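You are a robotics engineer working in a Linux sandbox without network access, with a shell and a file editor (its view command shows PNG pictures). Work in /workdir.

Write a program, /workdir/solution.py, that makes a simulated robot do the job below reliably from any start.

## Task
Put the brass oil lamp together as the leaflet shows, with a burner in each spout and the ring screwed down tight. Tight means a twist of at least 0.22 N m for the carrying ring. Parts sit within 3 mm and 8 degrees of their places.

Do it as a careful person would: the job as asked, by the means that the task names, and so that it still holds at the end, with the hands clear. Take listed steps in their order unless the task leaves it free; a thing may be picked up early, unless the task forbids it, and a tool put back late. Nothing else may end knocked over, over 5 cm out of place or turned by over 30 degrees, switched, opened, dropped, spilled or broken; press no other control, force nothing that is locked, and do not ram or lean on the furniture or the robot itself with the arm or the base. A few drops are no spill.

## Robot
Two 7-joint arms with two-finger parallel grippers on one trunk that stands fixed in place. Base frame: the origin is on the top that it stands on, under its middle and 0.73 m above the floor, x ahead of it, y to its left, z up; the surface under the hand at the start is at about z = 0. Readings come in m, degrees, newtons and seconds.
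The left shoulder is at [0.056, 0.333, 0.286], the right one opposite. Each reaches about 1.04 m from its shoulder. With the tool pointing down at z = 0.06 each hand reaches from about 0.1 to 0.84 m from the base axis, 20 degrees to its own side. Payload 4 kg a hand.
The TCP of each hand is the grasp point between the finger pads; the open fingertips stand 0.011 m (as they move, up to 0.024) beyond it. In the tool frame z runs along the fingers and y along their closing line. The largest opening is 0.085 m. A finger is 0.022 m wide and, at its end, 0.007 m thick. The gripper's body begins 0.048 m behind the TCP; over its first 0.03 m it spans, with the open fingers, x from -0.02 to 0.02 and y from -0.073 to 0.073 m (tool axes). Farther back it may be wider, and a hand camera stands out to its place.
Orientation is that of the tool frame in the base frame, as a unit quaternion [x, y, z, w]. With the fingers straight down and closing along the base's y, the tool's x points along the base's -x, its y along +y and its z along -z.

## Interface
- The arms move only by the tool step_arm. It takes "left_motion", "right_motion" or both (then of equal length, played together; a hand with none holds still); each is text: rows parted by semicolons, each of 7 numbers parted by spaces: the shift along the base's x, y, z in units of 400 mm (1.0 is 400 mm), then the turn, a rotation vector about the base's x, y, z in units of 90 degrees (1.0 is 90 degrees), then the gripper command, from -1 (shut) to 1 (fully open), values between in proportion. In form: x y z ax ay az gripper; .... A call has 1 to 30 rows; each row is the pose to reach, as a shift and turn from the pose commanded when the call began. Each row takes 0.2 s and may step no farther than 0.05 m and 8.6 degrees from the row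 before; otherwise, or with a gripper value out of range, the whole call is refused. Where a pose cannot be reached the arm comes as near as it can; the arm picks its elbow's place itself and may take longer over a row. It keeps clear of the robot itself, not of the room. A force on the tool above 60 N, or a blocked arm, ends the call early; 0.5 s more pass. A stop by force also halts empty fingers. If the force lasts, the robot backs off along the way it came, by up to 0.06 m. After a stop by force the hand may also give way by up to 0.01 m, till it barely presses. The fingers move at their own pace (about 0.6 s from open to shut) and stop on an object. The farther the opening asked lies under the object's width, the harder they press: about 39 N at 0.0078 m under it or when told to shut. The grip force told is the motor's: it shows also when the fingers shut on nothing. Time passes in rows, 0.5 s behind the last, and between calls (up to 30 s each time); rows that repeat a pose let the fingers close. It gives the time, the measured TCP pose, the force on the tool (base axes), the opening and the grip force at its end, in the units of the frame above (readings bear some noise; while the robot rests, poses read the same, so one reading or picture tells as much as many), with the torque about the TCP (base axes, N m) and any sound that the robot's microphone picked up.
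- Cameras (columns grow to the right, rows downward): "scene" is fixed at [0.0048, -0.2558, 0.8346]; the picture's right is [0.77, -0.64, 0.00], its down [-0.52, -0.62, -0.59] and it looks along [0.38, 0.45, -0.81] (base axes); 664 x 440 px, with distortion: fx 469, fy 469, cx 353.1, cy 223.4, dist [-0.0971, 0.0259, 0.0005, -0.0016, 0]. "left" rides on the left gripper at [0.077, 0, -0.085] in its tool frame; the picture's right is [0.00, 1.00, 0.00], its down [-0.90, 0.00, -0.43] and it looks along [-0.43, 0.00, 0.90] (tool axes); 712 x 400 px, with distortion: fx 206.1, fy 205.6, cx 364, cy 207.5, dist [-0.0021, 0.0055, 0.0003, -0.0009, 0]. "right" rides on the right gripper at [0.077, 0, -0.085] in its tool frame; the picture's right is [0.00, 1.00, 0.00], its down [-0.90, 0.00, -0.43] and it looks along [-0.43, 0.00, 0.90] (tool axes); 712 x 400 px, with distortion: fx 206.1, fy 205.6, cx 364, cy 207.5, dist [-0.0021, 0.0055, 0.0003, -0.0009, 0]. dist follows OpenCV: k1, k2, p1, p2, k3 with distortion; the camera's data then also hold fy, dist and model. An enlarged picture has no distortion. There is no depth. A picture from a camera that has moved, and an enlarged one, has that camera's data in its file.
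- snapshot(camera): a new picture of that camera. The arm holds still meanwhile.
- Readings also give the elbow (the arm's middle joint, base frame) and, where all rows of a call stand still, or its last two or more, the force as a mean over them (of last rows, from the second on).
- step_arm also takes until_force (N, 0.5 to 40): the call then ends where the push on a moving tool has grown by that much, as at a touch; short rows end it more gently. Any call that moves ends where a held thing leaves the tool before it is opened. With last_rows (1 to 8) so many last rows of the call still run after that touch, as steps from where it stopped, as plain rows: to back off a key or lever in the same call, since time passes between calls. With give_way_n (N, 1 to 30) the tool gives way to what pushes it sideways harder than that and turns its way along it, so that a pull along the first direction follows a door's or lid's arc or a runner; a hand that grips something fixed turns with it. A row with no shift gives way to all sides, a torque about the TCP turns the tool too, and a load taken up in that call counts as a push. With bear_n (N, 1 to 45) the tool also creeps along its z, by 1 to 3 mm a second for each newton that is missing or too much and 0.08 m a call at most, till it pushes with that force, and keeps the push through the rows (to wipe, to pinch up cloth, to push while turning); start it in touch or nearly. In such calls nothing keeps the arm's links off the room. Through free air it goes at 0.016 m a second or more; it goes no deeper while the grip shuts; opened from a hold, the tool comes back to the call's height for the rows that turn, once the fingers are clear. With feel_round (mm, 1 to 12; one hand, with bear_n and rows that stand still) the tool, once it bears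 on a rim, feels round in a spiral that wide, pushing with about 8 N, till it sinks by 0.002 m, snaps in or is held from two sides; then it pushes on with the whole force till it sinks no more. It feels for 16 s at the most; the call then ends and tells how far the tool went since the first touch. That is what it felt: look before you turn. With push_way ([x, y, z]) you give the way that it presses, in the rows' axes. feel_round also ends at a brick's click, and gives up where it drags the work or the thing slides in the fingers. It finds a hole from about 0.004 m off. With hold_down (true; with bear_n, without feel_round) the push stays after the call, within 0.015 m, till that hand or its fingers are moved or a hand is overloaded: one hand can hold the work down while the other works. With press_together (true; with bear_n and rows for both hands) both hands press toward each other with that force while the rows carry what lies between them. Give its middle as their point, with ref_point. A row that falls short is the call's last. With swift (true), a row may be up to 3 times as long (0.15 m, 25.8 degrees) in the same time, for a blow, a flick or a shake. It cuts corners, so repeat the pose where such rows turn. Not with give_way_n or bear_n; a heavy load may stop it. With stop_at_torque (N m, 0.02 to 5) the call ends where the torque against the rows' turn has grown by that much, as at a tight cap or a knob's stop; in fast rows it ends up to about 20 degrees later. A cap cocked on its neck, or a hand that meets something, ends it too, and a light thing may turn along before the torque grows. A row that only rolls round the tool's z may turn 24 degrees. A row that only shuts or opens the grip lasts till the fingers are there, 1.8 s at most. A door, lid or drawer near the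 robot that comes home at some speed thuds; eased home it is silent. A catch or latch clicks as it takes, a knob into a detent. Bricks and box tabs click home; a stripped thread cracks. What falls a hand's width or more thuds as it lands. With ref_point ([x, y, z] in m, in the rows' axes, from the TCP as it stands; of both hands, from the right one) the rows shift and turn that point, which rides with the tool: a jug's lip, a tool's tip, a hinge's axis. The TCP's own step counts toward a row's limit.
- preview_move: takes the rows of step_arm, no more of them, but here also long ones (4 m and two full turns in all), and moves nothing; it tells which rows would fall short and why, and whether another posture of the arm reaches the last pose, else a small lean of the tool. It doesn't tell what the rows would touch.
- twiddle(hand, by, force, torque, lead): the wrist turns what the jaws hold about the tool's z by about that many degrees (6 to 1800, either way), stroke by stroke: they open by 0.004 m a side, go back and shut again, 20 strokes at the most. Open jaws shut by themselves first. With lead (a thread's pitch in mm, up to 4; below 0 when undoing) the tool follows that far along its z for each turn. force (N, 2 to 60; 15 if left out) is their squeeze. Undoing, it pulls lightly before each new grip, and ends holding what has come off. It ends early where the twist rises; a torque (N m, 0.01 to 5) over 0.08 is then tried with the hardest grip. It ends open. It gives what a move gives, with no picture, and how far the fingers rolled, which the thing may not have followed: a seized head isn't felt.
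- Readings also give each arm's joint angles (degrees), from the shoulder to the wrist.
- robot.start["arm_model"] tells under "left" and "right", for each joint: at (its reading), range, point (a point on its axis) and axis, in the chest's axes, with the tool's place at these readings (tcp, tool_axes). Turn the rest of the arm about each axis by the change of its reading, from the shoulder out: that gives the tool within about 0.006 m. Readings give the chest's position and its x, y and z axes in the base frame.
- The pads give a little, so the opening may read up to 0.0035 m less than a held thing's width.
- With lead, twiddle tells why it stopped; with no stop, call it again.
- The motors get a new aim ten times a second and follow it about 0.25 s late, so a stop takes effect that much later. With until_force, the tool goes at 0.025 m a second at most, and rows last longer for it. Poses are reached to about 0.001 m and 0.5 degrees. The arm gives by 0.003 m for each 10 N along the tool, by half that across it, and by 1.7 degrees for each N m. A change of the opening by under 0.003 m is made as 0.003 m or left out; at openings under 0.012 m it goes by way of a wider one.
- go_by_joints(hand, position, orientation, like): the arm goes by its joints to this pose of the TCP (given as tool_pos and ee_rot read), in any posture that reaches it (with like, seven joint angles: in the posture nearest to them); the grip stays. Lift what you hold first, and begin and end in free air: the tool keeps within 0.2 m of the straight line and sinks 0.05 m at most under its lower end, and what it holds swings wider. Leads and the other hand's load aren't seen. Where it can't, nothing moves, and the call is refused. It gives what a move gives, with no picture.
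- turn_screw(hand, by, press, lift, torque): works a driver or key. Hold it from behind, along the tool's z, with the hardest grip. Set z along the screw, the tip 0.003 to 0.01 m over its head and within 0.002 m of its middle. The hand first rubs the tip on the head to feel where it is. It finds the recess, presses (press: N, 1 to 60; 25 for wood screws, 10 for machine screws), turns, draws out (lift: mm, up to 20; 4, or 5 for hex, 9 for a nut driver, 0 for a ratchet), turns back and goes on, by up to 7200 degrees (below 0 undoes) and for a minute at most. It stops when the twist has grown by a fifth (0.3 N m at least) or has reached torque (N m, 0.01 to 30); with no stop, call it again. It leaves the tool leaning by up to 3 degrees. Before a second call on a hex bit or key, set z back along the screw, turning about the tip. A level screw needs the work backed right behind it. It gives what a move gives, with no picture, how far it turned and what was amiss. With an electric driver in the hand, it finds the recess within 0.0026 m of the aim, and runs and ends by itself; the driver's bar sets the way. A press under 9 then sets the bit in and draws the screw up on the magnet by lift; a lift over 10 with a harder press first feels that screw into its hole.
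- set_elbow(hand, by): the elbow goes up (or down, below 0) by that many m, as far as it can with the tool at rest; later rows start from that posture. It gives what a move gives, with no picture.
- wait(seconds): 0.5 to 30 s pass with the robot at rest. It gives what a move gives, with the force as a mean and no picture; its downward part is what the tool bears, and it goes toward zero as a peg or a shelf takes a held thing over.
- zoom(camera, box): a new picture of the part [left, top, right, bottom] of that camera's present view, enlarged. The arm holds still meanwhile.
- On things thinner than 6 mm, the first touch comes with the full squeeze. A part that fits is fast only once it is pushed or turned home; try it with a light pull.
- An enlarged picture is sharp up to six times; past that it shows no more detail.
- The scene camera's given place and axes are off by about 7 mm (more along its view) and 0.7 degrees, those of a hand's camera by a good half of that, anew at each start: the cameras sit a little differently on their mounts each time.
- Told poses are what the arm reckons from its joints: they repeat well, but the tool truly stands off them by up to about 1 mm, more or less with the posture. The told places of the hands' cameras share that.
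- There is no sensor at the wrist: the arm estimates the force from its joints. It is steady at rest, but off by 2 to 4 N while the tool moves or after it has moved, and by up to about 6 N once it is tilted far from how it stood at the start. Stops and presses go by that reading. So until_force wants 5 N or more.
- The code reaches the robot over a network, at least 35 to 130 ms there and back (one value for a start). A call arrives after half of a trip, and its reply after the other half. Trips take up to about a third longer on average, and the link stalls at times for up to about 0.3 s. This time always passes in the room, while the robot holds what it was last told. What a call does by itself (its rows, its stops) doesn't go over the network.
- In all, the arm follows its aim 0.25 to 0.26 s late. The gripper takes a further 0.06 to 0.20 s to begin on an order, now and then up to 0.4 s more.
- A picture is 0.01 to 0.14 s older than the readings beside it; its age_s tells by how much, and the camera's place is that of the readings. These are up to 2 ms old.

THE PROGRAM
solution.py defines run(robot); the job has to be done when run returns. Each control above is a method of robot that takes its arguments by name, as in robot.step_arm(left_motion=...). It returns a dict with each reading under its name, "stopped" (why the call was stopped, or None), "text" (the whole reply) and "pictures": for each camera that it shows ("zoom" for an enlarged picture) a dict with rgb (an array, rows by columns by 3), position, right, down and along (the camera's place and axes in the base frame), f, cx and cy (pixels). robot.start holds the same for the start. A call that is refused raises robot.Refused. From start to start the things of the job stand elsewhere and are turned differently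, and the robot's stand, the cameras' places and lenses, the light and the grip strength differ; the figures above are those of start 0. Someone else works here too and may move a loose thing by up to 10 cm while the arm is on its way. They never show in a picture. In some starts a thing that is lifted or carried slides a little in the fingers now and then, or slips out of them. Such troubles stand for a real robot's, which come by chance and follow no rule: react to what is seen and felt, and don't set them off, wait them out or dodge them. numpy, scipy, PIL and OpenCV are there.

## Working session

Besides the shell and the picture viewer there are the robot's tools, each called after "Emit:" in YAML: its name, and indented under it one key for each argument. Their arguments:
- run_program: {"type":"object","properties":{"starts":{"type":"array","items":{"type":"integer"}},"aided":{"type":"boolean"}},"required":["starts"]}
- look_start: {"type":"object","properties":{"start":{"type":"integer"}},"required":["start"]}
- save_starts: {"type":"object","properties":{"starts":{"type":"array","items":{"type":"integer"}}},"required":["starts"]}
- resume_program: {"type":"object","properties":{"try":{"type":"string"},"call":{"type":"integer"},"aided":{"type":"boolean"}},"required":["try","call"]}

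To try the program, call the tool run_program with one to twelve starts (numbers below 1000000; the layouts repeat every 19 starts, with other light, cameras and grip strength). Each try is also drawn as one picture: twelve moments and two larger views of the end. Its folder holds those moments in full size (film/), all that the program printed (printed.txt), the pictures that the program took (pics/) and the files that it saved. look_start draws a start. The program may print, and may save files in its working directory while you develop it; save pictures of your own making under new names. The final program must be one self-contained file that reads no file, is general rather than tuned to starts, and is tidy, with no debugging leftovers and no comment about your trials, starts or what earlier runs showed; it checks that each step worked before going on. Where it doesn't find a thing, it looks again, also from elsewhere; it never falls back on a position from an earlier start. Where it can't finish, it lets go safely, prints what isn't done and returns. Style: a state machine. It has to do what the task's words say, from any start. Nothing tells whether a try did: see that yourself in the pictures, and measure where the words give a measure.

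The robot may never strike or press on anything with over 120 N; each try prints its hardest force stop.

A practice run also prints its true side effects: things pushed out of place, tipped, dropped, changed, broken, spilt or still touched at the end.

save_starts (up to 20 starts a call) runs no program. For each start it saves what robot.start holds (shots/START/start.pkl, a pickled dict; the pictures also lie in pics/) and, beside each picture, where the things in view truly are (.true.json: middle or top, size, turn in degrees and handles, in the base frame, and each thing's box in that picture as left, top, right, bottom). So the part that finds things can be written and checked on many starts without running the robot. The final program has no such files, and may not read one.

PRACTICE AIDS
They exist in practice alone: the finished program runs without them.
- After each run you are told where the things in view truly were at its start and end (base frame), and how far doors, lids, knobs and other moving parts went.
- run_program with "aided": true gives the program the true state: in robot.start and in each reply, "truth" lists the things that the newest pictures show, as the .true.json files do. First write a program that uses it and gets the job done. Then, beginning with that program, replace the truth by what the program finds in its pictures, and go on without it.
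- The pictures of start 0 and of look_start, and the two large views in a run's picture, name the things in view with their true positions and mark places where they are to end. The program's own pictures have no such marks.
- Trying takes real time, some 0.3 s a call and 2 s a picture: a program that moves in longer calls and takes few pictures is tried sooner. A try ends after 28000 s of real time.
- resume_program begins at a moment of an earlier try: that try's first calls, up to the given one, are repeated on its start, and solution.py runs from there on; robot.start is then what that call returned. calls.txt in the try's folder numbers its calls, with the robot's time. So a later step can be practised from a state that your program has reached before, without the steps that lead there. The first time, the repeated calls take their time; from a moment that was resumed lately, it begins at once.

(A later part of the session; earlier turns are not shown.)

```bash
cd /workdir; cat src/m1_geometry.py src/m2_models.py
```

```text
"""Assembles the brass oil lamp: font, four burners, dome, shade holder, carrying ring.

Every part has a small solid model.  The models are matched to enlarged pictures of the hand
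cameras to find the parts, and they serve to plan grips and paths that touch nothing else.
The job itself is the state machine at the end of this file.
"""
from contextlib import suppress
from dataclasses import dataclass
from enum import Enum
from functools import cache

import cv2
import numpy as np
from scipy import ndimage
from scipy.spatial.transform import Rotation

MM = 0.001
UP = np.array([0.0, 0.0, 1.0])
HANDS = ("left", "right")


# ---------------------------------------------------------------- poses

def pose(place=(0, 0, 0), axes=None):
    out = np.eye(4)
    out[:3, 3] = place
    if axes is not None:
        out[:3, :3] = axes
    return out


def turn(axis, degrees):
    """Pose that turns about 'x', 'y' or 'z'."""
    return pose(axes=Rotation.from_euler(axis, degrees, degrees=True).as_matrix())


def turns(axis, degrees):
    """Like turn, for many angles."""
    out = np.tile(np.eye(4), (len(degrees), 1, 1))
    out[:, :3, :3] = Rotation.from_euler(axis, np.reshape(degrees, (-1, 1)), degrees=True).as_matrix()
    return out


def twist(step):
    """Pose of a small step: three shifts, then a rotation vector."""
    return pose(step[:3], Rotation.from_rotvec(step[3:]).as_matrix())


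def step_of(frame):
    return np.r_[frame[:3, 3], Rotation.from_matrix(frame[:3, :3]).as_rotvec()]


def inverse(frame):
    return pose(-frame[:3, :3].T @ frame[:3, 3], frame[:3, :3].T)


def carry(frame, points):
    return np.asarray(points) @ frame[:3, :3].T + frame[:3, 3]


def shifted(frame, by):
    return pose(frame[:3, 3] + by, frame[:3, :3])


def unit(vectors):
    return vectors / np.maximum(np.linalg.norm(vectors, axis=-1, keepdims=True), 1e-12)


def apart(a, b):
    """Distance in m and angle in degrees between two poses."""
    angle = Rotation.from_matrix(a[:3, :3] @ b[:3, :3].T).magnitude()
    return np.linalg.norm(a[:3, 3] - b[:3, 3]), np.degrees(angle)


def tilt_of(frame):
    return np.degrees(np.arccos(np.clip(frame[2, 2], -1, 1)))


def yaw_of(frame):
    return np.degrees(np.arctan2(frame[1, 0], frame[0, 0]))


def least_turn(a, b):
    """Rotation matrix that takes direction a to direction b the shortest way."""
    return Rotation.align_vectors([b], [a])[0].as_matrix()


def adjoint(frame):
    """Takes a small step given in the frame to the same step in its parent frame."""
    axes = frame[:3, :3]
    return np.block([[axes, np.cross(frame[:3, 3], axes.T).T], [np.zeros((3, 3)), axes]])


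# ---------------------------------------------------------------- solids

class Solid:
    """A flat outline (mm, anticlockwise), spun about z or, with half, drawn out along y."""

    def __init__(self, outline, half=None, frame=None, seen=True):
        self.outline = np.array(outline, float) * MM
        self.half = None if half is None else half * MM
        self.frame = np.eye(4) if frame is None else frame
        self.back = inverse(self.frame)
        self.seen = seen
        low, high = self.outline.min(0), self.outline.max(0)
        if half is None:
            self.box = np.array([[-high[0], -high[0], low[1]], [high[0], high[0], high[1]]])
        else:
            self.box = np.array([[low[0], -self.half, low[1]], [high[0], self.half, high[1]]])
        self.cell = max(0.15 * MM, np.sqrt(np.prod(high - low) / 3e5))
        self.corner = low - 2 * self.cell
        self.table = self._tabulate(np.ceil((high - low) / self.cell).astype(int) + 5)

    def _sides(self):
        sides = zip(self.outline, np.roll(self.outline, -1, 0))
        return [(a, b) for a, b in sides if self.half is not None or a[0] > 0 or b[0] > 0]

    def _tabulate(self, shape):
        grid = self.corner + np.moveaxis(np.indices(shape), 0, -1) * self.cell
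        if self.half is None:
            grid[..., 0] = np.abs(grid[..., 0])
        nearest, inside = np.full(shape, np.inf), np.zeros(shape, bool)
        for a, b in self._sides():
            along = np.clip((grid - a) @ (b - a) / ((b - a) @ (b - a)), 0, 1)
            nearest = np.minimum(nearest, np.linalg.norm(grid - a - along[..., None] * (b - a), axis=-1))
            if a[1] != b[1]:
                crossing = a[0] + (grid[..., 1] - a[1]) * (b[0] - a[0]) / (b[1] - a[1])
                inside ^= ((a[1] > grid[..., 1]) != (b[1] > grid[..., 1])) & (grid[..., 0] < crossing)
        return np.where(inside, -nearest, nearest)

    def own_distance(self, points):
        """Signed distance of points given in the solid's own frame."""
        x, y, z = points[..., 0], points[..., 1], points[..., 2]
        u = ((np.hypot(x, y) if self.half is None else x) - self.corner[0]) / self.cell
        v = (z - self.corner[1]) / self.cell
        i = np.clip(u, 0, self.table.shape[0] - 1)
        j = np.clip(v, 0, self.table.shape[1] - 1)
        flat = self.table[(i + 0.5).astype(int), (j + 0.5).astype(int)]
        flat = np.where(flat > 0, np.hypot(flat, np.hypot(u - i, v - j) * self.cell), flat)
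        if self.half is None:
            return flat
        side = np.abs(y) - self.half
        return np.where((flat > 0) & (side > 0), np.hypot(flat, side), np.maximum(flat, side))

    def distance(self, points):
        return self.own_distance(carry(self.back, points))

    def hides(self, points, eye):
        """Which points lie inside or, seen from the eye, behind this solid."""
        points, eye = carry(self.back, points), carry(self.back, eye)
        rays = eye - points
        rays[rays == 0] = 1e-12
        cuts = (self.box[:, None] - points) / rays
        first, last = np.maximum(cuts.min(0).max(1), 0), np.minimum(cuts.max(0).min(1), 1)
        near = np.flatnonzero(first < last)
        steps = first[near, None] + (last - first)[near, None] * np.linspace(0, 1, 32) ** 1.5
        hidden = np.zeros(len(points), bool)
        walked = points[near, None] + steps[..., None] * rays[near, None]
        hidden[near] = (self.own_distance(walked) < -0.25 * MM).any(1)
        return hidden

    def pieces(self):
        """Sets of points whose convex hulls make up the solid."""
        if self.half is not None:
            return [carry(self.frame, [(x, y, z) for x, z in self.outline for y in (-self.half, self.half)])]
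        angles = np.linspace(0, 2 * np.pi, 24, endpoint=False)
        return [carry(self.frame, [(r * np.cos(a), r * np.sin(a), z) for r, z in side for a in angles])
                for side in self._sides()]

    def skin(self, gap):
        """Points all over the surface."""
        points = self.edges(gap)[:, 0]
        if self.half is None:
            return points
        lines = [np.linspace(low, high, int((high - low) / gap) + 2) for low, high in self.box.T]
        grid = np.stack(np.meshgrid(*lines), -1).reshape(-1, 3)
        depth = self.own_distance(grid)
        return np.concatenate([points, carry(self.frame, grid[(depth <= 0.1 * MM) & (depth > -gap / 2)])])

    def edges(self, gap):
        """Samples of all possible edges: point, tangent and the normals of the faces on both sides."""
        ends = np.roll(self.outline, -1, 0)
        normals = unit((ends - self.outline)[:, ::-1] * [1, -1])
        found = []
        for a, b, before, normal in zip(self.outline, ends, np.roll(normals, 1, 0), normals):
            count = max(1, round(np.linalg.norm(b - a) / gap))
            line = a + (np.arange(count)[:, None] + 0.5) / count * (b - a)
            make = self._spun_edges if self.half is None else self._drawn_edges
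            found += make(a, line, unit(b - a), before, normal, gap)
        found = np.concatenate([np.stack(np.broadcast_arrays(*f), -2).reshape(-1, 4, 3) for f in found])
        found = found @ self.frame[:3, :3].T
        found[:, 0] += self.frame[:3, 3]
        return found

    @staticmethod
    def _spun_edges(corner, line, way, before, normal, gap):
        if line[:, 0].max() == 0:
            return []
        count = max(24, round(2 * np.pi * max(corner[0], line[-1, 0]) / gap))
        angles, half = np.arange(count) * 2 * np.pi / count, np.pi / count

        def spin(flat, at):
            r, z = np.moveaxis(np.asarray(flat), -1, 0)[..., None]
            return np.stack(np.broadcast_arrays(r * np.cos(at), r * np.sin(at), z), -1)

        found = [(spin(line, angles), spin(way, angles), spin(normal, angles - half), spin(normal, angles + half))]
        if corner[0] > 0:
            found.append((spin(corner, angles), spin((1, 0), angles + np.pi / 2),
                          spin(before, angles), spin(normal, angles)))
        return found

    def _drawn_edges(self, corner, line, way, before, normal, gap):
        across = np.array([0.0, 1.0, 0.0])
        count = max(1, round(2 * self.half / gap))
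        depths = ((np.arange(count)[:, None] + 0.5) / count * 2 - 1) * self.half
        corner, line, way, before, normal = (np.insert(f, 1, 0, axis=-1) for f in (corner, line, way, before, normal))
        return [(corner + depths * across, across, before, normal)] + [
            (line + side * self.half * across, way, normal, side * across) for side in (-1, 1)]


def block(x, y, z, frame=None, seen=True):
    """Box between the given bounds (mm)."""
    middle = pose((0, (y[0] + y[1]) / 2 * MM, 0))
    return Solid([(x[0], z[0]), (x[1], z[0]), (x[1], z[1]), (x[0], z[1])], abs(y[1] - y[0]) / 2,
                 middle if frame is None else frame @ middle, seen)


def bar(start, end, radius, frame=None, seen=True):
    """Round bar between two points (mm)."""
    way = np.subtract(end, start, dtype=float)
    length = np.linalg.norm(way)
    own = pose(np.multiply(start, MM), least_turn(UP, way))
    return Solid([(0, 0), (radius, 0), (radius, length), (0, length)], None,
                 own if frame is None else frame @ own, seen)


class Model:
    """A rigid thing made of solids.  folds: how often it repeats about its z (0: it is round)."""

    def __init__(self, name, solids, folds=1, gap=0.8 * MM, stuff="brass", stands=False, beside=None):
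        self.name, self.solids, self.folds, self.stuff, self.stands = name, solids, folds, stuff, stands
        self.beside = beside
        edges = np.concatenate([solid.edges(gap) for solid in solids if solid.seen])
        self.edges = edges[self.distance(edges[:, 0]) > -0.3 * MM]
        skin = np.concatenate([solid.skin(2 * gap) for solid in solids if solid.seen])
        skin = skin[self.distance(skin) > -0.3 * MM]
        self.sparse = skin[thinned(skin, 5 * gap)]
        corners = np.concatenate([piece for solid in solids for piece in solid.pieces()])
        self.middle = (corners.min(0) + corners.max(0)) / 2
        self.radius = np.linalg.norm(corners - self.middle, axis=1).max()

    def distance(self, points):
        return np.min([solid.distance(points) for solid in self.solids], axis=0)

    def hides(self, points, eye):
        return np.any([solid.hides(points, eye) for solid in self.solids], axis=0)


def thinned(points, cell):
    """Indices of one point for each cell of a grid."""
    return np.unique(np.floor(points / cell).astype(int), axis=0, return_index=True)[1]


@dataclass(eq=False)
class Body:
    """A model at a pose."""
    model: Model
    pose: np.ndarray

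    @property
    def middle(self):
        return carry(self.pose, self.model.middle)

    @property
    def lowest(self):
        return carry(self.pose, self.model.sparse)[:, 2].min()

    def distance(self, points):
        return self.model.distance(carry(inverse(self.pose), points))

    def hides(self, points, eye):
        back = inverse(self.pose)
        return self.model.hides(carry(back, points), carry(back, eye))


# ---------------------------------------------------------------- the things of the job (mm)

QUARTERS = [turn("z", 90 * k) for k in range(4)]
HALVES = QUARTERS[::2]

SHAPES = dict(
    foot=[(0, 0), (62, 0), (62, 5), (52, 6), (47, 16), (18, 31), (10, 41), (15, 44.5), (9, 50), (17, 68), (10, 88), (16, 93), (16, 100), (4, 100), (4, 207), (3.8, 207.3), (3.8, 220.5), (3.2, 222), (0, 222)],
    font=[(4.5, 0), (14.5, 0), (15, 3), (26, 12.7), (26, 31.4), (23.8, 37), (19, 40.5), (22, 43), (22, 46), (4.5, 46)],
    arm=[(24, 11), (47.5, 13.4), (59, 17.7), (59, 28), (24, 28)],
    spout=[(0, 15), (4.5, 15), (9.5, 20.5), (9.5, 34), (6, 34), (5, 32.5), (5, 22), (0, 22)],
    burner=[(0, 0), (2.7, 0), (4.5, 2.6), (4.5, 10), (8, 10), (8, 12.3), (7, 13), (7, 23.6), (8, 24.6), (8, 26.3), (2.8, 28), (0, 28)],
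    dome=[(4.5, 0), (23, 0), (23, 1.5), (18.3, 9.6), (8, 15), (12, 20), (12, 33), (8, 37), (11, 40), (4.5, 40)],
    hub=[(4.5, 0), (13, 0), (13, 2.5), (12, 3.5), (12, 19), (13, 20), (13, 24), (4.5, 24)],
    shield=[(0, 1), (16, 8.2), (24, 27), (24, 45), (10, 42), (0, 48), (-10, 42), (-24, 45), (-24, 27), (-16, 8.2)],
    socket=[(4.2, 0), (11, 0), (11, 4), (9, 6), (9, 19), (4.6, 23.4), (0, 24), (0, 16), (4.2, 16)],
    loop=[(13, -4), (21, -4), (21, 4), (13, 4)],
    branch=[(10, 12), (30, 7), (46.4, 17.6), (63.5, 17.6)],
    fontx=[(5, 66.5)], shadex=[(0.8, 63.6), (2.5, 0)], ringx=[(42, 0)],
)


def build(s):
    path = [(x, 0, z) for x, z in s["branch"]]
    return dict(
        foot=Model("foot", [Solid(s["foot"])], 0, stands=True),
        font=Model("font", [Solid(s["font"])] + [Solid(s["arm"], s["fontx"][0][0], q) for q in QUARTERS]
                   + [Solid(s["spout"], None, q @ pose((s["fontx"][0][1] * MM, 0, 0))) for q in QUARTERS], 4),
        burner=Model("burner", [Solid(s["burner"]), bar((0, 0, 27.5), (0, 0, 34), 2.7, seen=False)], 0, 0.5 * MM),
        dome=Model("dome", [Solid(s["dome"])], 0),
        shade=Model("shade holder", [Solid(s["hub"])]
                    + [Solid(s["shield"], s["shadex"][0][0], h @ pose((s["shadex"][0][1] * MM, 0, 0)) @ turn("z", 90)) for h in HALVES]
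                    + [bar(a, b, s["shadex"][1][0], h) for h in HALVES for a, b in zip(path, path[1:])], 2),
        ring=Model("ring", [Solid(s["socket"]), Solid(s["loop"], None, pose((0, 0, s["ringx"][0][0] * MM)) @ turn("x", 90))], 2))



M = build(SHAPES)
FOOT, FONT, BURNER, DOME, SHADE, RING = M.values()

# Each part's height on the foot (a burner's: on the font), and how far it slides on to get there, in m.
ROD_TOP, SPOUT_REACH = 0.222, 0.0665
STACK = {part: (height, ROD_TOP - height) for part, height in ((FONT, 0.1), (DOME, 0.146), (SHADE, 0.186), (RING, 0.21))}
STACK[BURNER] = (0.024, 0.01)


def board(name, pegs):
    return Model(name, [block((-125, 125), (-80, 80), (0, 16))]
                 + [bar((x, y, 15), (x, y, 26), 3.2, seen=False) for x, y in pegs], 2, 3 * MM, "wood", True)


BURNER_BOARD = board("burner board", [(60, 0), (-70, -50)])
PEGGED_BOARD = board("pegged board", [(85, 0), (-30, 0)])
LEAFLET = Model("leaflet", [Solid([(-96, 0), (-93, 0), (55, 263), (52, 265)], 210),
                            Solid([(-90, 0), (96, 0), (96, 4), (54, 255)], 208, seen=False)], 1, 4 * MM, "paper", True,
                beside=np.array([(-110, y, 0) for y in range(-210, 211, 35)]
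                                + [(-96 + 0.56 * z, y, z) for y in (-228, 228) for z in range(0, 160, 30)]) * MM)
MAST = Body(Model("mast", [bar((0, 0, 0), (0, 0, 100), 52), block((-40, 35), (-100, 100), (70, 130)),
                           bar((0, 0, 0), (0, 0, 900), 30)], gap=20 * MM), np.eye(4))
PEDESTALS = [Body(Model("arm", [bar((0, 0, 0), (0, 0, 220), 49), bar((0, 0, 180), (0, 0, 335), 75)], gap=20 * MM),
                  pose((0.06, y, 0))) for y in (-0.33, 0.33)]
LIMB = Model("limb", [bar((0, 0, -50), (0, 0, 400), 75)], gap=20 * MM)
ANYTHING = Body(Model("anything", [block((100, 800), (-600, 600), (0, 270))], gap=50 * MM), np.eye(4))
ROOM = Model("room", [bar((0, 0, -300), (0, 0, 0), 170)], gap=50 * MM)
```

```bash
cd /workdir; cat src/m3_vision.py
```

```text
# ---------------------------------------------------------------- pictures

def ramp(values, low, high):
    return np.clip((values - low) / (high - low), 0, 1)


def hues(rgb):
    """Red against green, and green against blue, as logarithms."""
    r, g, b = np.moveaxis(np.log(cv2.GaussianBlur(rgb.astype(np.float32), (0, 0), 0.8) + 6), -1, 0)
    return r - g, g - b


def table_hue(rgb):
    """The table is the greenest thing in sight: its hue tells the camera's colour cast."""
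    red, yellow = hues(rgb)
    green = red < np.percentile(red, 12) + 0.04
    return float(np.median(red[green])), float(np.median(yellow[green]))


def stuff_masks(rgb, cast):
    """How much each pixel looks like brass, wood and paper, 0 to 1."""
    red, yellow = (hue - table for hue, table in zip(hues(rgb), cast))
    gold = yellow - 0.55 * red
    glint = ramp(rgb[..., 0], 225, 248) * ramp(yellow, 0.0, 0.08) * ramp(red, 0.05, 0.1)
    return dict(brass=np.maximum(ramp(gold, 0.2, 0.42) * ramp(red, 0.02, 0.1), glint),
                wood=ramp(red, 0.25, 0.35), paper=ramp(gold, -0.04, -0.1))


class View:
    """An enlarged picture with the pose of its camera.  doubt: how far that pose may be off, against other views."""

    def __init__(self, picture, mount, cast, doubt=0.2 * MM):
        self.rgb = picture["rgb"].astype(np.float32)
        self.masks = stuff_masks(self.rgb, cast)
        self.f, self.centre = picture["f"], np.array([picture["cx"], picture["cy"]])
        self.size = np.array(self.rgb.shape[1::-1])
        axes = np.array([picture[k] for k in ("right", "down", "along")]).T
        self.told = pose(picture["position"], Rotation.from_matrix(axes).as_matrix())
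        self.doubt = doubt
        self.blockers = []
        self.remount(mount)

    def remount(self, mount):
        self.mount, self.camera = mount, self.told @ mount

    @property
    def eye(self):
        return self.camera[:3, 3]

    def project(self, points):
        local = (points - self.eye) @ self.camera[:3, :3]
        return self.centre + self.f * local[..., :2] / np.maximum(local[..., 2:], 1e-3)

    def rays(self, pixels):
        flat = (np.asarray(pixels, float) - self.centre) / self.f
        return np.insert(flat, 2, 1, axis=-1) @ self.camera[:3, :3].T

    def shows(self, pixels, border=0):
        return ((pixels >= border) & (pixels <= self.size - 1 - border)).all(-1)

    def scale(self, point):
        """Pixels per m at that point."""
        return self.f / max((point - self.eye) @ self.camera[:3, 2], 1e-3)


def visible_edges(view, body, others=(), creases=True, spacing=4.0):
    """The body's edges as the view shows them: points, pixels, outward normals, is-outline."""
    points, tangents, first, second = np.moveaxis(body.model.edges, 1, 0)
    eye = carry(inverse(body.pose), view.eye)
    sight = eye - points
    front1, front2 = np.einsum("ij,ij->i", first, sight) > 0, np.einsum("ij,ij->i", second, sight) > 0
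    outline = front1 != front2
    sharp = front1 & front2 & (np.einsum("ij,ij->i", first, second) < 0.3) & creases
    keep = np.flatnonzero(outline | sharp)
    world = carry(body.pose, points[keep])
    pixels = view.project(world)
    inside = view.shows(pixels, 3)
    keep, world, pixels = keep[inside], world[inside], pixels[inside]
    if len(keep):
        free = ~body.model.hides(points[keep], eye)
        keep, world, pixels = keep[free], world[free], pixels[free]
        few = thinned(pixels, spacing)
        for other in [*others, *view.blockers]:
            few = few[~other.hides(world[few], view.eye)]
        keep, world, pixels = keep[few], world[few], pixels[few]
    axes = body.pose[:3, :3].T
    along = view.project(world + tangents[keep] @ axes * 1e-4) - pixels
    normals = unit(along[:, ::-1] * [1, -1])
    outward = view.project(world + (first[keep] + second[keep]) @ axes * 1e-4) - pixels
    normals *= np.where(np.einsum("ij,ij->i", normals, outward) < 0, -1, 1)[:, None]
    return world, pixels, normals, outline[keep], keep


@dataclass
class Matches:
    """For each edge point: how its pixel moves with the body, and the edges that the picture offers."""
    slopes: np.ndarray
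    offsets: np.ndarray
    scores: np.ndarray
    outline: np.ndarray
    scale: float


def match_edges(view, body, reach, others=()):
    """Searches along the normals of the predicted edges, reach m to either side."""
    scale = view.scale(body.middle)
    creases = reach * scale < 12 or reach < 1.5 * MM
    world, pixels, normals, outline, keep = visible_edges(view, body, others, creases)
    if len(world) < 4:
        return Matches(np.zeros((0, 6)), np.zeros((0, 4)), np.zeros((0, 4)), np.zeros(0, bool), scale)
    span = int(np.clip(reach * scale, 3, 90)) + 4
    steps = np.arange(-span, span + 0.25, 0.5)
    lines = pixels[:, None] + steps[:, None] * normals[:, None]
    aside = (normals[:, ::-1] * [1, -1])[:, None]

    def sample(image):
        return np.mean([cv2.remap(image, (lines + k * aside).astype(np.float32), None, cv2.INTER_LINEAR,
                                  borderMode=cv2.BORDER_REPLICATE) for k in (-1.2, 0, 1.2)], axis=0)

    colour, stuff = sample(view.rgb), sample(view.masks[body.model.stuff])
    change = np.linalg.norm(ndimage.gaussian_filter1d(colour, 1.6, axis=1, order=1), axis=2)
    level = ndimage.uniform_filter1d(colour.mean(2), 9, axis=1) + 30
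    peak = np.zeros(change.shape, bool)
    peak[:, 8:-8] = ((change >= np.roll(change, 1, 1)) & (change > np.roll(change, -1, 1)))[:, 8:-8]
    stuff = ndimage.uniform_filter1d(stuff, 5, axis=1)
    inner, outer = np.roll(stuff, 5, 1), np.roll(stuff, -5, 1)
    kind = 0.25 * np.maximum(inner, outer) * creases + outline[:, None] * np.maximum(inner - outer, 0)
    score = ramp(change / level, 0.004, 0.03) * kind * peak * view.shows(lines, 2)
    best = np.argsort(-score, axis=1)[:, :4]
    before, at, after = (np.take_along_axis(change, np.clip(best + k, 0, len(steps) - 1), 1) for k in (-1, 0, 1))
    offsets = steps[best] + 0.25 * (after - before) / np.maximum(2 * at - before - after, 1e-6)
    local = (world - view.eye) @ view.camera[:3, :3]
    pull = np.c_[normals, -np.einsum("ij,ij->i", normals, local[:, :2]) / local[:, 2]] * view.f / local[:, 2:]
    pull = pull @ view.camera[:3, :3].T @ body.pose[:3, :3]
    slopes = np.c_[pull, np.cross(carry(inverse(body.pose), world), pull)]
    out = Matches(slopes, offsets, np.take_along_axis(score, best, 1), outline, scale)
    out.keep = keep
    return out


def solve_matches(matches, slopes, reach, stiffness, pull):
    """Step that brings the predicted edges onto the pictured ones, against a spring."""
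    offsets, scores = (np.concatenate([getattr(m, k) for m in matches]) for k in ("offsets", "scores"))
    scale = np.concatenate([np.full(len(m.scores), m.scale) for m in matches])
    slopes = np.concatenate(slopes)
    step = np.zeros(len(pull))
    for width in np.geomspace(reach, reach / 4, 7):
        width = np.maximum(width * scale, 1.0)[:, None]
        misses = offsets - (slopes @ step)[:, None]
        likely = scores * np.exp(-0.5 * (misses / width) ** 2)
        weights = likely * likely.max(1, keepdims=True) / (likely.sum(1, keepdims=True) + 1e-6) / (4 + width ** 2)
        information = (slopes * weights.sum(1)[:, None]).T @ slopes + stiffness
        step = np.linalg.solve(information, slopes.T @ (weights * offsets).sum(1) + pull)
    return step


def agreement(matches):
    """Share of the predicted outline that has a pictured edge right on it."""
    hits = [((np.abs(m.offsets) < max(1.5, 0.3 * MM * m.scale)) & (m.scores > 0.05)).any(1)[m.outline] for m in matches]
    hits = np.concatenate(hits)
    return hits.mean() if len(hits) >= 12 else 0.0


def leeway(shifts, turns):
    """How far a fit may stray: along three axes (mm) and about them (degrees)."""
    return np.r_[np.multiply(shifts, np.ones(3)) * MM, np.radians(turns) * np.ones(3)]


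LOOSE, FIXED = leeway(15, 20), leeway(0.001, 0.0001)
ON_TABLE = leeway((20, 20, 1), (0.01, 0.01, 10))
LOST, FAIR, SURE = 0.45, 0.6, 0.82
SWELL = 0.2 * MM


def fit_pose(views, body, reach, slack=None, others=(), frame=None, sway=None):
    """Moves the body onto its edges in the views, straying by about slack in the frame.  Also gives the agreement.

    With sway, the views come from one camera, whose mount may be off by about so much and is corrected too.
    """
    slack = (ON_TABLE if body.model.stands else LOOSE) if slack is None else slack
    frame = pose(body.middle) if frame is None else frame
    doubts = np.ravel([(view.doubt, view.doubt, SWELL) for view in views])
    stiffness = np.diag(np.r_[slack, FIXED if sway is None else sway, doubts] ** -2.0)
    home, change, offsets = inverse(frame) @ body.pose, np.eye(4), np.zeros((len(views), 3))

    def matched(reach):
        return [match_edges(view, Body(body.model, shifted(frame @ change @ home, view.camera[:3, :2] @ offset[:2])),
                            reach, others) for view, offset in zip(views, offsets)]

    for now in np.geomspace(reach, 0.5 * MM, 3 + int(np.log2(reach / MM + 1) * 1.5)):
        matches, slopes, back = matched(now), [], inverse(frame @ change @ home)
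        for k, (view, match) in enumerate(zip(views, matches)):
            by_camera = match.slopes @ adjoint(back @ view.camera)
            own = np.zeros((len(by_camera), len(views), 3))
            own[:, k] = np.c_[by_camera[:, :2], match.outline * match.scale]
            slopes.append(np.c_[match.slopes @ adjoint(back @ frame), -by_camera, own.reshape(-1, offsets.size)])
        strayed = np.r_[step_of(change), step_of(views[0].mount) * (sway is not None), offsets.ravel()]
        step = solve_matches(matches, slopes, now, stiffness, -stiffness @ strayed)
        change, offsets = twist(step[:6]) @ change, offsets + step[12:].reshape(-1, 3) * (1, 1, 0)
        for view in views if sway is not None else ():
            view.remount(view.mount @ twist(step[6:12]))
    return Body(body.model, frame @ change @ home), agreement(matched(0.5 * MM))


def best_fit(views, guesses, reach, slack=None, others=(), frame=None, enough=SURE):
    """Tries the guesses in turn until one fits well."""
    fits = []
    for guess in guesses:
        fits.append(fit_pose(views, guess, reach, slack, others, frame))
        if fits[-1][1] > enough:
            break
    return max(fits, key=lambda fit: fit[1])


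def is_missing(view, body, others):
    """Whether the view plainly shows something else where this brass body should be."""
    points = carry(body.pose, body.model.sparse)
    points = points[::1 + len(points) // 150]
    shown = view.shows(view.project(points), 4)
    for other in [*others, *view.blockers]:
        shown[shown] = ~other.hides(points[shown], view.eye)
    if shown.mean() < 0.4:
        return False
    brass = cv2.dilate(view.masks["brass"], np.ones((5, 5), np.uint8))
    columns, rows = view.project(points[shown]).round().astype(int).T
    return (brass[rows, columns] > 0.4).mean() < 0.6


# ---------------------------------------------------------------- finding things

TABLE_AREA = np.array([[0.02, -0.62], [0.78, 0.62]])


def silhouette(view, bodies):
    mask = np.zeros(view.size[::-1], np.uint8)
    for body in bodies:
        for piece in (piece for solid in body.model.solids for piece in solid.pieces()):
            pixels = view.project(carry(body.pose, piece)).clip(-2e4, 2e4)
            cv2.fillConvexPoly(mask, cv2.convexHull(np.round(pixels).astype(np.int32)), 1)
    return mask


class Evidence:
    """For each view, how far every pixel lies from stuff that the known bodies do not account for."""

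    def __init__(self, views, stuff, known):
        self.views, self.gaps = views, []
        for view in views:
            carried = [blocker for blocker in view.blockers if isinstance(blocker, Body)]
            covered = cv2.dilate(silhouette(view, [*known, *carried]), np.ones((7, 7), np.uint8)) > 0
            seen = view.masks[stuff] > 0.4
            gaps = cv2.distanceTransform((~seen | covered).astype(np.uint8), cv2.DIST_L2, 3) * view.eye[2] / view.f
            gaps[covered & seen] = gaps[[0, -1]] = gaps[:, [0, -1]] = -1
            self.gaps.append(gaps.astype(np.float32))

    def at(self, points, tolerance):
        """How well the views bear out stuff at these points, 0 to 1.  It takes two views to be sure."""
        total = count = 0
        for view, gaps in zip(self.views, self.gaps):
            pixels = (view.project(points) + 0.5).clip(0, view.size - 1).astype(np.int32)
            gap = gaps[pixels[..., 1], pixels[..., 0]]
            total, count = total + (gap >= 0) / (1 + np.square(gap / tolerance)), count + (gap >= 0)
        return (total + 0.3 * np.maximum(2 - count, 0)) / np.maximum(count, 2)

    def seeds(self, model, count, area, rng):
        """Random resting poses that put some point of the model where the stuff is seen: axes and places."""
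        tilts = rng.uniform(0, 180, count) * (rng.random(count) < (0 if model.stands else 0.8))
        spins = rng.uniform(0, 360, (2, count))
        axes = Rotation.from_euler("ZYZ", np.c_[spins[0], tilts, spins[1]], degrees=True).as_matrix()
        points = rng.permutation(model.sparse)[:64] @ np.swapaxes(axes, 1, 2)
        anchors = points[np.arange(count), rng.integers(64, size=count)]
        lifts = 0 if model.stands else rng.choice([0, 0.008, 0.016], count) - points[..., 2].min(1)
        heights, spots = anchors[:, 2] + lifts, np.full((count, 3), -1.0)
        for k, (view, gaps) in enumerate(zip(self.views, self.gaps)):
            rays = view.rays(np.argwhere(gaps == 0)[:, ::-1])
            rays = rays[within(view.eye - view.eye[2] * rays / rays[:, 2:], area + [[-0.05], [0.05]])]
            if len(rays):
                own = slice(k, None, len(self.views))
                rays = rng.choice(rays, len(spots[own]))
                spots[own] = view.eye + rays * ((heights[own] - view.eye[2]) / rays[:, 2])[:, None]
        good = within(spots - anchors, area) & (self.at(spots, 4 * MM) > 0.7)
        return axes[good], (spots - anchors)[good]


def within(points, area):
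    return ((points[..., :2] > area[0]) & (points[..., :2] < area[1])).all(-1)


def varied_best(scores, kinds, penalty):
    """Order of falling score, where each further one of a kind counts for less."""
    order = np.argsort(-scores)
    kinds = np.unique(kinds[order], axis=0, return_inverse=True)[1].ravel()
    by_kind = np.argsort(kinds, kind="stable")
    ranks = np.empty(len(order))
    ranks[by_kind] = np.arange(len(order)) - np.searchsorted(kinds[by_kind], kinds[by_kind])
    return order[np.argsort(penalty * np.log1p(ranks) - scores[order])]


def likely_poses(evidence, model, area, rng):
    """Poses that lie best within the evidence, by random search."""
    axes, places = evidence.seeds(model, 30000, area, rng)
    if not len(axes):
        return []
    samples = rng.permutation(model.sparse)[:100]
    free = np.array([1, 1, 0, 0, 0, 1]) if model.stands else np.ones(6)

    def scored(axes, places, count, tolerance):
        points = samples[:count] @ np.swapaxes(axes, -1, -2) + places[..., None, :]
        scores = evidence.at(points, tolerance).mean(-1)
        if model.beside is not None:
            scores -= 0.5 * evidence.at(model.beside @ np.swapaxes(axes, -1, -2) + places[..., None, :], 2 * MM).mean(-1)
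        return scores + 20 * np.minimum(points[..., 2].min(-1) + 3 * MM, 0)

    scores = scored(axes, places, 24, 0.15 * model.radius)
    for keep, spread in zip(np.geomspace(500, 50, 12).astype(int), np.geomspace(0.15, 0.03, 12)):
        kinds = np.c_[(places + axes @ model.middle)[:, :2] / 0.05, axes[:, :, 2] * 1.2].round()
        order = varied_best(scores, kinds, 0.04)[:keep]
        axes, places = axes[order], places[order]
        steps = rng.normal(size=(len(axes), 10, 6)) * free * spread * np.repeat([0.7 * model.radius, 1.3], 3)
        steps[:, 0] = 0
        turned = Rotation.from_rotvec(steps[..., 3:].reshape(-1, 3)).as_matrix().reshape(-1, 10, 3, 3) @ axes[:, None]
        moved = places[:, None] + steps[..., :3] + (axes[:, None] - turned) @ model.middle
        scores = scored(turned, moved, 40 if keep > 150 else 100, max(spread * model.radius, 1.5 * MM))
        best = np.arange(len(axes)), scores.argmax(1)
        axes, places, scores = turned[best], moved[best], scores[best]
    return [Body(model, pose(places[k], axes[k])) for k in np.argsort(-scores)]


def misfit(body, other):
    """How far, at most, the one body's surface lies from the other's."""
    return other.distance(carry(body.pose, body.model.sparse)).max()


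def around(body, reach):
    return body.middle[:2] + [[-reach], [reach]]


def best_match(model, evidence, known, rng, area):
    fits, tried = [(None, 0)], []
    for guess in likely_poses(evidence, model, area, rng):
        if len(fits) > 10 or fits[-1][1] > SURE:
            break
        if all(misfit(guess, other) > 0.12 * model.radius for other in tried):
            body, agrees = fit_pose(evidence.views, guess, 0.02 * model.radius ** 0.5, others=known)
            cover = evidence.at(carry(body.pose, model.sparse), 2 * MM).mean()
            if DEBUG: print('   ', model.name, body.middle * 1e3, '%.0f' % tilt_of(body.pose), '%.2f %.2f' % (agrees, cover))
            tried += [guess, body]
            fits.append((body, agrees * ramp(cover, 0.3, 0.45)))
    return max(fits, key=lambda fit: fit[1])


def find(model, views, known, rng, area=TABLE_AREA):
    """The best match for one more thing of this model in the views, or None."""
    evidence = Evidence(views, model.stuff, known)
    fits = [best_match(model, evidence, known, rng, area)]
    if 0 < fits[0][1] < SURE:
        fits.append(best_match(model, evidence, known, rng, around(fits[0][0], 0.5 * model.radius + 0.015)))
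    body, agrees = max(fits, key=lambda fit: fit[1])
    return body if agrees > 0.5 else None


DEBUG = False
```

```bash
cd /workdir; cat src/m4_arms.py
```

```text
# ---------------------------------------------------------------- the robot's reach and shape

UPPER_ARM, FOREARM, WRIST = 0.4208, 0.3143, 0.3095
SHOULDERS = {"left": np.array([0.06, 0.333, 0.286]), "right": np.array([0.06, -0.333, 0.286])}
JOINT_SIGNS = {"left": np.array([-1, 1, 1, 1, 1, 1, 1]), "right": np.array([1, 1, -1, 1, -1, 1, -1])}
JOINT_LIMITS = np.array([175, 126, 175, 145, 175, 117, 175])
SWIVELS = np.arange(-50, 51, 10) + 0.01
FLANGE = np.diag([-1.0, -1.0, 1.0])
LENS = pose((0.077, 0, -0.085), [[0, -0.9018, -0.4321], [1, 0, 0], [0, -0.4321, 0.9018]])
PICTURE_SIZE, PICTURE_CENTRE, PICTURE_FOCUS = np.array([712, 400]), np.array([364, 207]), 206
WIDEST = 0.085
HIGH = 0.42
SETTLE = 3
FELL_SHORT = "out of reach"


class Trouble(Exception):
    """A step did not work out; the job has to look again and try anew."""


class NoRoute(Trouble):
    """There is no free way to a pose."""


class Dropped(Trouble):
    """The hand has lost what it held."""


def pointing(heading, lean=0.0, roll=0.0):
    """Tool that points down, leaning towards the heading; with no roll its camera trails behind."""
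    return turn("z", heading) @ turn("y", 180 - lean) @ turn("z", roll)


def tool_at(hand, joints):
    angles = np.radians(joints) * JOINT_SIGNS[hand]
    upper = Rotation.from_euler("ZYZ", angles[:, :3])
    lower = upper * Rotation.from_euler("Y", angles[:, 3:4])
    axes = (lower * Rotation.from_euler("ZYZ", angles[:, 4:])).as_matrix()
    tools = np.tile(np.eye(4), (len(joints), 1, 1))
    tools[:, :3, :3] = axes @ FLANGE
    tools[:, :3, 3] = SHOULDERS[hand] + UPPER_ARM * upper.apply(UP) + FOREARM * lower.apply(UP) + WRIST * axes[:, :, 2]
    return tools


def ball_joint(axes, flip):
    return (np.arctan2(axes[..., 1, 2] * flip, axes[..., 0, 2] * flip), np.arccos(np.clip(axes[..., 2, 2], -1, 1)) * flip,
            np.arctan2(axes[..., 2, 1] * flip, -axes[..., 2, 0] * flip))


def postures(hand, tools):
    """Joint angles for each tool pose, over elbow swivels and both wrist flips, and how awkward each is."""
    span = (tools[:, :3, 3] - WRIST * tools[:, :3, 2] - SHOULDERS[hand])[:, None]
    length = np.linalg.norm(span, axis=-1, keepdims=True)
    way = span / length
    raised = unit(UP - way[..., 2:] * way)
    ahead = np.clip((UPPER_ARM ** 2 - FOREARM ** 2 + length ** 2) / (2 * length), 0, UPPER_ARM - 1e-6)
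    swivel = np.radians(SWIVELS)[:, None]
    elbow = ahead * way + np.sqrt(UPPER_ARM ** 2 - ahead ** 2) * (np.cos(swivel) * raised + np.sin(swivel) * np.cross(way, raised))
    hinge = unit(np.cross(elbow, span))
    upper, lower = (np.stack([np.cross(hinge, z), hinge, z], -1) for z in (unit(elbow), unit(span - elbow)))
    shoulder = ball_joint(upper, np.where(upper[..., 2, 0] <= 0, 1, -1))
    bend = np.arccos(np.clip((upper[..., 2] * lower[..., 2]).sum(-1), -1, 1))
    wrist = np.swapaxes(lower, -1, -2) @ tools[:, None, :3, :3] @ FLANGE
    joints = np.concatenate([np.stack([*shoulder, bend, *ball_joint(wrist, flip)], -1) for flip in (1, -1)], 1)
    joints = np.degrees(joints) * JOINT_SIGNS[hand]
    spare = np.minimum((JOINT_LIMITS - np.abs(joints)).min(-1), joints[..., 3] - 12)
    strain = np.tile(SWIVELS / 40, 2) ** 2 + 4 * ramp(spare, 25, 5) ** 2 + ramp(np.abs(joints[..., 5]), 25, 0)
    return joints, np.where(spare > 4, strain, np.inf)


def strain_along(hand, tools):
    """Awkwardness of holding one kind of posture through the poses along the last axis of tools."""
    joints, strain = postures(hand, tools.reshape(-1, 4, 4))
    joints, strain = joints.reshape(*tools.shape[:-2], -1, 7), strain.reshape(*tools.shape[:-2], -1)
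    wraps = (np.abs(np.diff(joints[..., 4:], axis=-3)) > 120).any(-1).any(-2)
    return np.where(wraps, np.inf, strain.max(-2))


def filled(x, y, z, radius):
    """Balls (middle and radius) that fill a box."""
    lines = [np.linspace(low + radius, high - radius, int(np.ceil((high - low) / radius / 1.8 - 0.12)))
             if high - low > 2 * radius else [(low + high) / 2] for low, high in (x, y, z)]
    return np.stack(np.meshgrid(*lines, radius), -1).reshape(-1, 4)


def strung(start, end, half, radius):
    """Balls that fill a link of the gripper between two points (y, z), half wide along x."""
    count = int(np.linalg.norm(np.subtract(end, start)) / radius / 1.2) + 2
    return np.concatenate([filled((-half, half), (y, y), (z, z), radius) for y, z in np.linspace(start, end, count)])


def fingertip(width):
    """How far the fingers reach beyond the TCP at this opening."""
    return np.sqrt(0.057 ** 2 - (width / 2 - 0.0052) ** 2) - 0.0321


@cache
def gripper_balls(width):
    half, tip = width / 2 / MM, fingertip(width) / MM
    pivot, knuckle = np.array([half + 8, tip - 44]), np.array([57 + half / 8, -64 - half * 0.56])
    finger = np.concatenate([
        filled((-11, 11), (half, half + 6.5), (tip - 37, tip), 3.25),
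        [(x, half + y, tip - 1, 1) for x in (-10, -5, 0, 5, 10) for y in (1, 5.5)],
        filled((-11, 11), (half + 6.5, half + 13.5), (tip - 39, tip - 7), 3.5),
        strung((13, -76), pivot, 20, 7), strung(pivot, pivot + (17, -5), 14, 7), strung(pivot + (17, -5), knuckle, 14, 8)])
    body = [filled((-20, 20), (-24, 24), (-80, -48), 8), filled((-30, 30), (-50, 50), (-104, -74), 13),
            filled((-56, -30), (-17, 17), (-122, -82), 12), filled((68, 98), (-15, 15), (-116, -84), 12),
            filled((30, 80), (-13, 13), (-134, -102), 13), filled((25, 80), (-47, 47), (-180, -136), 17),
            filled((0, 0), (0, 0), (-200, -80), 41), filled((0, 0), (0, 0), (-365, -130), 52)]
    return np.concatenate([finger, finger * (1, -1, 1, 1), *body]) * MM


def balls_of(body):
    """The body's surface as balls of no size, in the frame that its pose is given in."""
    return np.insert(carry(body.pose, body.model.sparse), 3, 0, axis=1)


def clearance(tools, balls, bodies, far=0.03):
    """For each tool pose, how far the balls stay from the table and the bodies (up to far)."""
    points = balls[:, :3] @ np.swapaxes(tools[:, :3, :3], 1, 2) + tools[:, None, :3, 3]
    radii = np.broadcast_to(balls[:, 3], points.shape[:2])
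    gaps = np.minimum(points[..., 2] - radii, far)
    box = np.array([points.min((0, 1)), points.max((0, 1))]) + np.array([[-1], [1]]) * (far + balls[:, 3].max())
    for body in bodies:
        if np.linalg.norm(body.middle - body.middle.clip(*box)) > body.model.radius:
            continue
        near = np.nonzero(np.square(points - body.middle).sum(-1) < np.square(body.model.radius + far + radii))
        if len(near[0]):
            gaps[near] = np.minimum(gaps[near], body.distance(points[near]) - radii[near])
    return gaps.min(1)


def line(start, goal, step, degrees=8.0):
    """Poses on the straight way to the goal, without the start."""
    length, angle = apart(start, goal)
    shares = np.linspace(0, 1, int(max(length / step, angle / degrees)) + 2)[1:, None]
    whole = Rotation.from_matrix(goal[:3, :3] @ start[:3, :3].T).as_rotvec()
    tools = np.tile(start, (len(shares), 1, 1))
    tools[:, :3, :3] = Rotation.from_rotvec(shares * whole).as_matrix() @ start[:3, :3]
    tools[:, :3, 3] += shares * (goal - start)[:3, 3]
    return tools


def paced(tools, step, degrees):
    """Picks from closely spaced poses as few as the limits for one row allow."""
    rows, last = [], tools[0]
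    for before, tool in zip(tools, tools[1:]):
        length, angle = apart(last, tool)
        if length > step or angle > degrees:
            rows.append(before)
            last = before
    return rows + [tools[-1]]


def sweep(hand, joints, goal_joints):
    """Closely spaced tool poses while all joints turn evenly."""
    count = int(np.abs(goal_joints - joints).sum() / 1.5) + 2
    return tool_at(hand, np.linspace(joints, goal_joints, count))


def lifted(hand, tool, level):
    """The pose raised to that level; it leans less where the arm would not reach it otherwise."""
    upright = Rotation.from_matrix(least_turn(tool[:3, 2], -UP)).as_rotvec()
    tools = np.array([pose((*tool[:2, 3], level), Rotation.from_rotvec(share * upright).as_matrix() @ tool[:3, :3])
                      for share in np.linspace(0, 1, 5)])
    strain = strain_along(hand, np.stack(np.broadcast_arrays(tools, tool), 1)).min(1)
    return tools[np.argmin(np.minimum(strain, 30) + np.arange(5))]


def find_route(hand, joints, start, goal, wanted, balls, bodies, shunned):
    """Rows up and across, and rows down to the goal, as low as is safe.

    wanted: the strain of each posture at the goal.  shunned: room that may be entered from above only.
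    """
    ends = clearance(np.array([start, goal]), balls, bodies, 6 * MM) - 1.5 * MM
    top = max(start[2, 3], goal[2, 3])
    for level in (None, *(top + np.arange(0, 0.37, 0.04))):
        first, last = (end if level is None else lifted(hand, end, level) for end in (start, goal))
        rise, fall = line(start, first, 8 * MM), line(last, goal, 8 * MM)
        if clearance(np.array([first, last]), balls, shunned).min() < 0:
            continue
        if any(clearance(leg, balls, bodies).min() < least for leg, least in zip((rise, fall), ends)):
            continue
        (leaving, arriving), _ = postures(hand, np.array([first, last]))
        leave = np.abs(leaving - joints)[:, 3:].sum(1) / 40 + np.minimum(strain_along(hand, rise[-1:]), 30)
        arrive = np.maximum(wanted, strain_along(hand, np.array([last, goal])))
        arrive = arrive + np.abs(arriving - leaving[leave.argmin()]).max(1) / 100
        if not np.isfinite(arrive.min()) or (level is not None and leave.min() > 30):
            continue
        across = sweep(hand, leaving[leave.argmin()], arriving[arrive.argmin()])
        away = np.min([np.linalg.norm(across[::3, :3, 3] - end[:3, 3], axis=1) for end in (first, last)], axis=0)
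        if ((clearance(across[::3], balls, bodies) > np.minimum(ends.min() + 0.3 * away, 0.025)).all()
                and clearance(across[::3], balls, shunned).min() > -0.01):
            return (paced(np.concatenate([[start], rise, across]), 0.047, 8.2),
                    list(line(last, goal, 0.04)) if last[2, 3] > goal[2, 3] + 0.02 else [])
    return None


class Hand:
    """The gripper and what it holds, as they block the view of the hand's own camera."""

    def __init__(self, tool, width):
        balls = gripper_balls(width)
        balls = balls[balls[:, 2] > -0.07]
        self.middles, self.radii = carry(tool, balls[:, :3]), balls[:, 3] + 1.3 * MM

    def hides(self, points, eye):
        sight, middles = points - eye, self.middles - eye
        length = np.linalg.norm(sight, axis=1, keepdims=True)
        along = sight / length @ middles.T
        return ((np.square(middles).sum(1) - along ** 2 < self.radii ** 2) & (along < length + self.radii)).any(1)


class Arm:
    """One arm with its gripper and camera."""

    def __init__(self, cell, hand):
        self.cell, self.hand = cell, hand
        self.side = 1 if hand == "left" else -1
        self.opening = WIDEST
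        self.held, self.held_width = None, 0.0
        self.mount, self.cast, self.calibrated = np.eye(4), None, False

    def reading(self, name):
        return np.array(self.cell.readings[f"{self.hand}_{name}"])

    @property
    def tool(self):
        return pose(self.reading("tool_pos"), Rotation.from_quat(self.reading("ee_rot")).as_matrix())

    @property
    def width(self):
        return float(self.reading("width"))

    @property
    def load(self):
        """The held part where it is now."""
        return Body(self.held.model, self.tool @ self.held.pose)

    def balls(self):
        own = gripper_balls(self.width)
        return own if self.held is None else np.concatenate([own, balls_of(self.held)])

    def limbs(self):
        tool = self.tool
        joints = [SHOULDERS[self.hand], self.reading("elbow"), carry(tool, -WRIST * UP), tool[:3, 3]]
        return [Body(LIMB, pose(a, least_turn(UP, b - a))) for a, b in zip(joints, joints[1:])]

    def obstacles(self):
        return self.cell.obstacles() + [limb for arm in self.cell.arms.values() if arm is not self for limb in arm.limbs()]

    def follow(self, tools, **guards):
        """Plays the poses as rows; tells why they ended early, if they did."""
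        grip = 2 * self.opening / WIDEST - 1
        for first in range(0, len(tools), 30):
            start, part = self.tool, tools[first:first + 30]
            rows = [[*(tool - start)[:3, 3] / 0.4,
                     *Rotation.from_matrix(tool[:3, :3] @ start[:3, :3].T).as_rotvec(degrees=True) / 90, grip]
                    for tool in part]
            text = "; ".join(" ".join(f"{value:.5f}" for value in row) for row in rows)
            stopped = self.cell.call("step_arm", **{f"{self.hand}_motion": text}, **guards)["stopped"]
            if stopped: log("   stopped:", "touch" if "as much as was asked" in stopped else stopped, self.tool[:3, 3] * 1e3, self.reading("contact_force"), self.width)
            if self.held is not None and not self.still_holds():
                self.held = None
                raise Dropped(f"a part slipped out of the {self.hand} hand")
            length, angle = apart(self.tool, part[-1])
            if stopped or angle > 3 or (length > 4 * MM and "bear_n" not in guards):
                return stopped or FELL_SHORT
        return None

    def still_holds(self):
        return self.width > 0.5 * self.held_width - 2 * MM

    def slide(self, goal, step=0.02, **guards):
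        return self.follow(line(self.tool, goal, step), **guards)

    def move(self, goal, step=0.02):
        """Goes straight through free air and comes to rest."""
        stopped = self.follow([*line(self.tool, goal, step), *[goal] * SETTLE])
        if stopped:
            raise Trouble(f"the {self.hand} arm did not arrive: {stopped}")

    def home_in(self, goal):
        """Like move, and once more if that leaves it off by over half a millimetre."""
        self.move(goal, 0.01)
        if apart(self.tool, goal)[0] > 0.5 * MM:
            self.move(goal)

    def back_out(self, distance):
        start = self.tool
        self.follow([start @ pose((0, 0, -distance * share)) for share in (0.05, 0.13, 0.27, 0.47, 0.7, 0.9, 1, 1, 1, 1)])

    @property
    def wrist(self):
        """The last joint's angle about the tool's z."""
        return self.reading("joint angles")[6] * JOINT_SIGNS[self.hand][6]

    def set_opening(self, opening):
        self.opening = float(np.clip(opening, 0, WIDEST))
        self.follow([self.tool] * 2)

    def rise(self, level=HIGH):
        if self.tool[2, 3] < level - 0.01:
            self.slide(pose((*self.tool[:2, 3], level), self.tool[:3, :3]), 0.045)

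    def jump(self, goal):
        """Goes by the joints, high above everything, into the easiest posture for the goal."""
        joints, strain = postures(self.hand, goal[None])
        try:
            self.cell.call("go_by_joints", hand=self.hand, position=goal[:3, 3].tolist(), like=joints[0, strain.argmin()].tolist(),
                           orientation=Rotation.from_matrix(goal[:3, :3]).as_quat().tolist())
        except self.cell.robot.Refused as refusal:
            log("jump refused", refusal)

    def unwind(self):
        """Brings a twisted shoulder back to its usual posture."""
        self.rise()
        if self.tool[2, 3] > HIGH - 0.03:
            self.jump(shifted(pointing(180), (*np.clip(self.tool[:2, 3], (0.38, -0.6), (0.5, 0.6)), HIGH)))

    def travel(self, goal, wanted=None):
        """Goes to the goal by a free route and looks before it goes down.  wanted: the strain of each posture there."""
        wanted = strain_along(self.hand, goal[None]) if wanted is None else wanted
        for again in (False, True):
            if again or (self.held is None and np.abs(self.reading("joint angles")[[0, 2]]).max() > 125):
                self.unwind()
            route = find_route(self.hand, self.reading("joint angles"), self.tool, goal, wanted, self.balls(),
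                               self.obstacles(), self.cell.round_the_lamp())
            if route is None:
                raise NoRoute(f"no free route for the {self.hand} arm")
            across, down = route
            stopped = self.follow(across + ([] if down else [goal] * SETTLE))
            if down and not stopped:
                self.cell.check_surroundings(self._view(self._zoom([0, 0, *PICTURE_SIZE]), 2 * MM), goal[:3, 3])
                stopped = self.follow(down + [goal] * SETTLE)
            log("  travel", self.hand, len(across), len(down), self.reading("joint angles"), stopped)
            if stopped != FELL_SHORT:
                break
        if stopped:
            raise Trouble(f"the {self.hand} arm did not arrive: {stopped}")

    def travel_to_any(self, goals, costs=0.0, suits=lambda goal: True):
        """Goes to the easiest of these poses that is free and suits."""
        joints, strain = postures(self.hand, goals)
        costs = costs + (strain + np.abs(joints - self.reading("joint angles"))[..., 3:].sum(-1) / 80).min(1)
        balls, obstacles = self.balls(), self.obstacles()
        for k in np.argsort(costs)[:np.isfinite(costs).sum()]:
            if clearance(goals[k][None], balls, obstacles)[0] > 0.02 and suits(goals[k]):
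                with suppress(NoRoute):
                    return self.travel(goals[k])
        raise Trouble(f"no free pose for the {self.hand} arm")

    def _zoom(self, box):
        return self.cell.call("zoom", camera=self.hand, box=[int(side) for side in box])["pictures"]["zoom"]

    def _view(self, picture, doubt):
        record(self, picture)
        self.cast = self.cast or table_hue(picture["rgb"])
        view = View(picture, self.mount, self.cast, doubt)
        view.blockers = [Hand(self.tool, self.width)] + ([self.load] if self.held else [])
        return view

    def share_seen(self, tool, points):
        """How many of the points the camera would see with the tool at that pose."""
        camera = tool @ LENS
        local = carry(inverse(camera), points)
        seen = (np.abs(local[:, :2]) * PICTURE_FOCUS < local[:, 2:] * 0.4 * PICTURE_SIZE).all(1)
        for blocker in (Hand(tool, self.width), Body(self.held.model, tool @ self.held.pose), *self.cell.lamp()):
            if seen.any():
                seen[seen] = ~blocker.hides(points[seen], camera[:3, 3])
        return seen.mean()

    def look(self, point, radius, doubt=0.2 * MM):
        """Enlarged picture of what lies within the radius of the point."""
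        local = carry(inverse(self.tool @ LENS @ self.mount), point)
        depth = max(local[2], 0.02)
        half = np.clip(PICTURE_FOCUS * radius * np.linalg.norm(local) / depth ** 2, 30, 198) * np.array([1.78, 1])
        middle = np.clip(PICTURE_CENTRE + PICTURE_FOCUS * local[:2] / depth, half, PICTURE_SIZE - half)
        return self._view(self._zoom([*middle - half, *middle + half]), doubt)

    def panorama(self):
        """What the camera sees ahead of the fingers, enlarged nearly three times."""
        tiles = [self._zoom((left, top, left + 242, top + 136)) for left in (125, 361) for top in (0, 130)]
        whole = dict(tiles[0], rgb=np.zeros((776, 1400, 3), np.uint8))
        for tile in tiles:
            ratio = whole["f"] / tile["f"]
            warp = np.array([[ratio, 0, whole["cx"] - ratio * tile["cx"]], [0, ratio, whole["cy"] - ratio * tile["cy"]]])
            cv2.warpAffine(tile["rgb"], warp, (1400, 776), whole["rgb"], cv2.INTER_LINEAR, cv2.BORDER_TRANSPARENT)
        return self._view(whole, 1.2 * MM)

    def look_anew(self, body, earlier=()):
        """Close view of the body, from another direction than the earlier views."""
        distance = 0.16 + 1.3 * body.model.radius
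        sights = unit(np.array([(side, -0.3, 1) for side in (-0.42, 0, 0.42)]))
        goals = np.array([pose(body.middle) @ pointing(heading, lean, roll) @ pose(-carry(LENS, sight * distance))
                          for heading in range(0, 360, 30) for lean, roll in ((0, 0), (25, 0), (25, 180)) for sight in sights])
        ways = unit((goals @ LENS)[:, :3, 3] - body.middle)
        costs = sum(7 * ramp(ways @ unit(view.eye - body.middle), 0.75, 0.99) for view in earlier)
        others, points = self.cell.things(body), carry(body.pose, body.model.sparse[::8])

        def clear(goal):
            return np.mean(np.any([other.hides(points, (goal @ LENS)[:3, 3]) for other in others], axis=0)) < 0.3

        self.travel_to_any(goals, costs, clear)
        return self.look(body.middle, body.model.radius + 0.012, 0.4 * MM)
```

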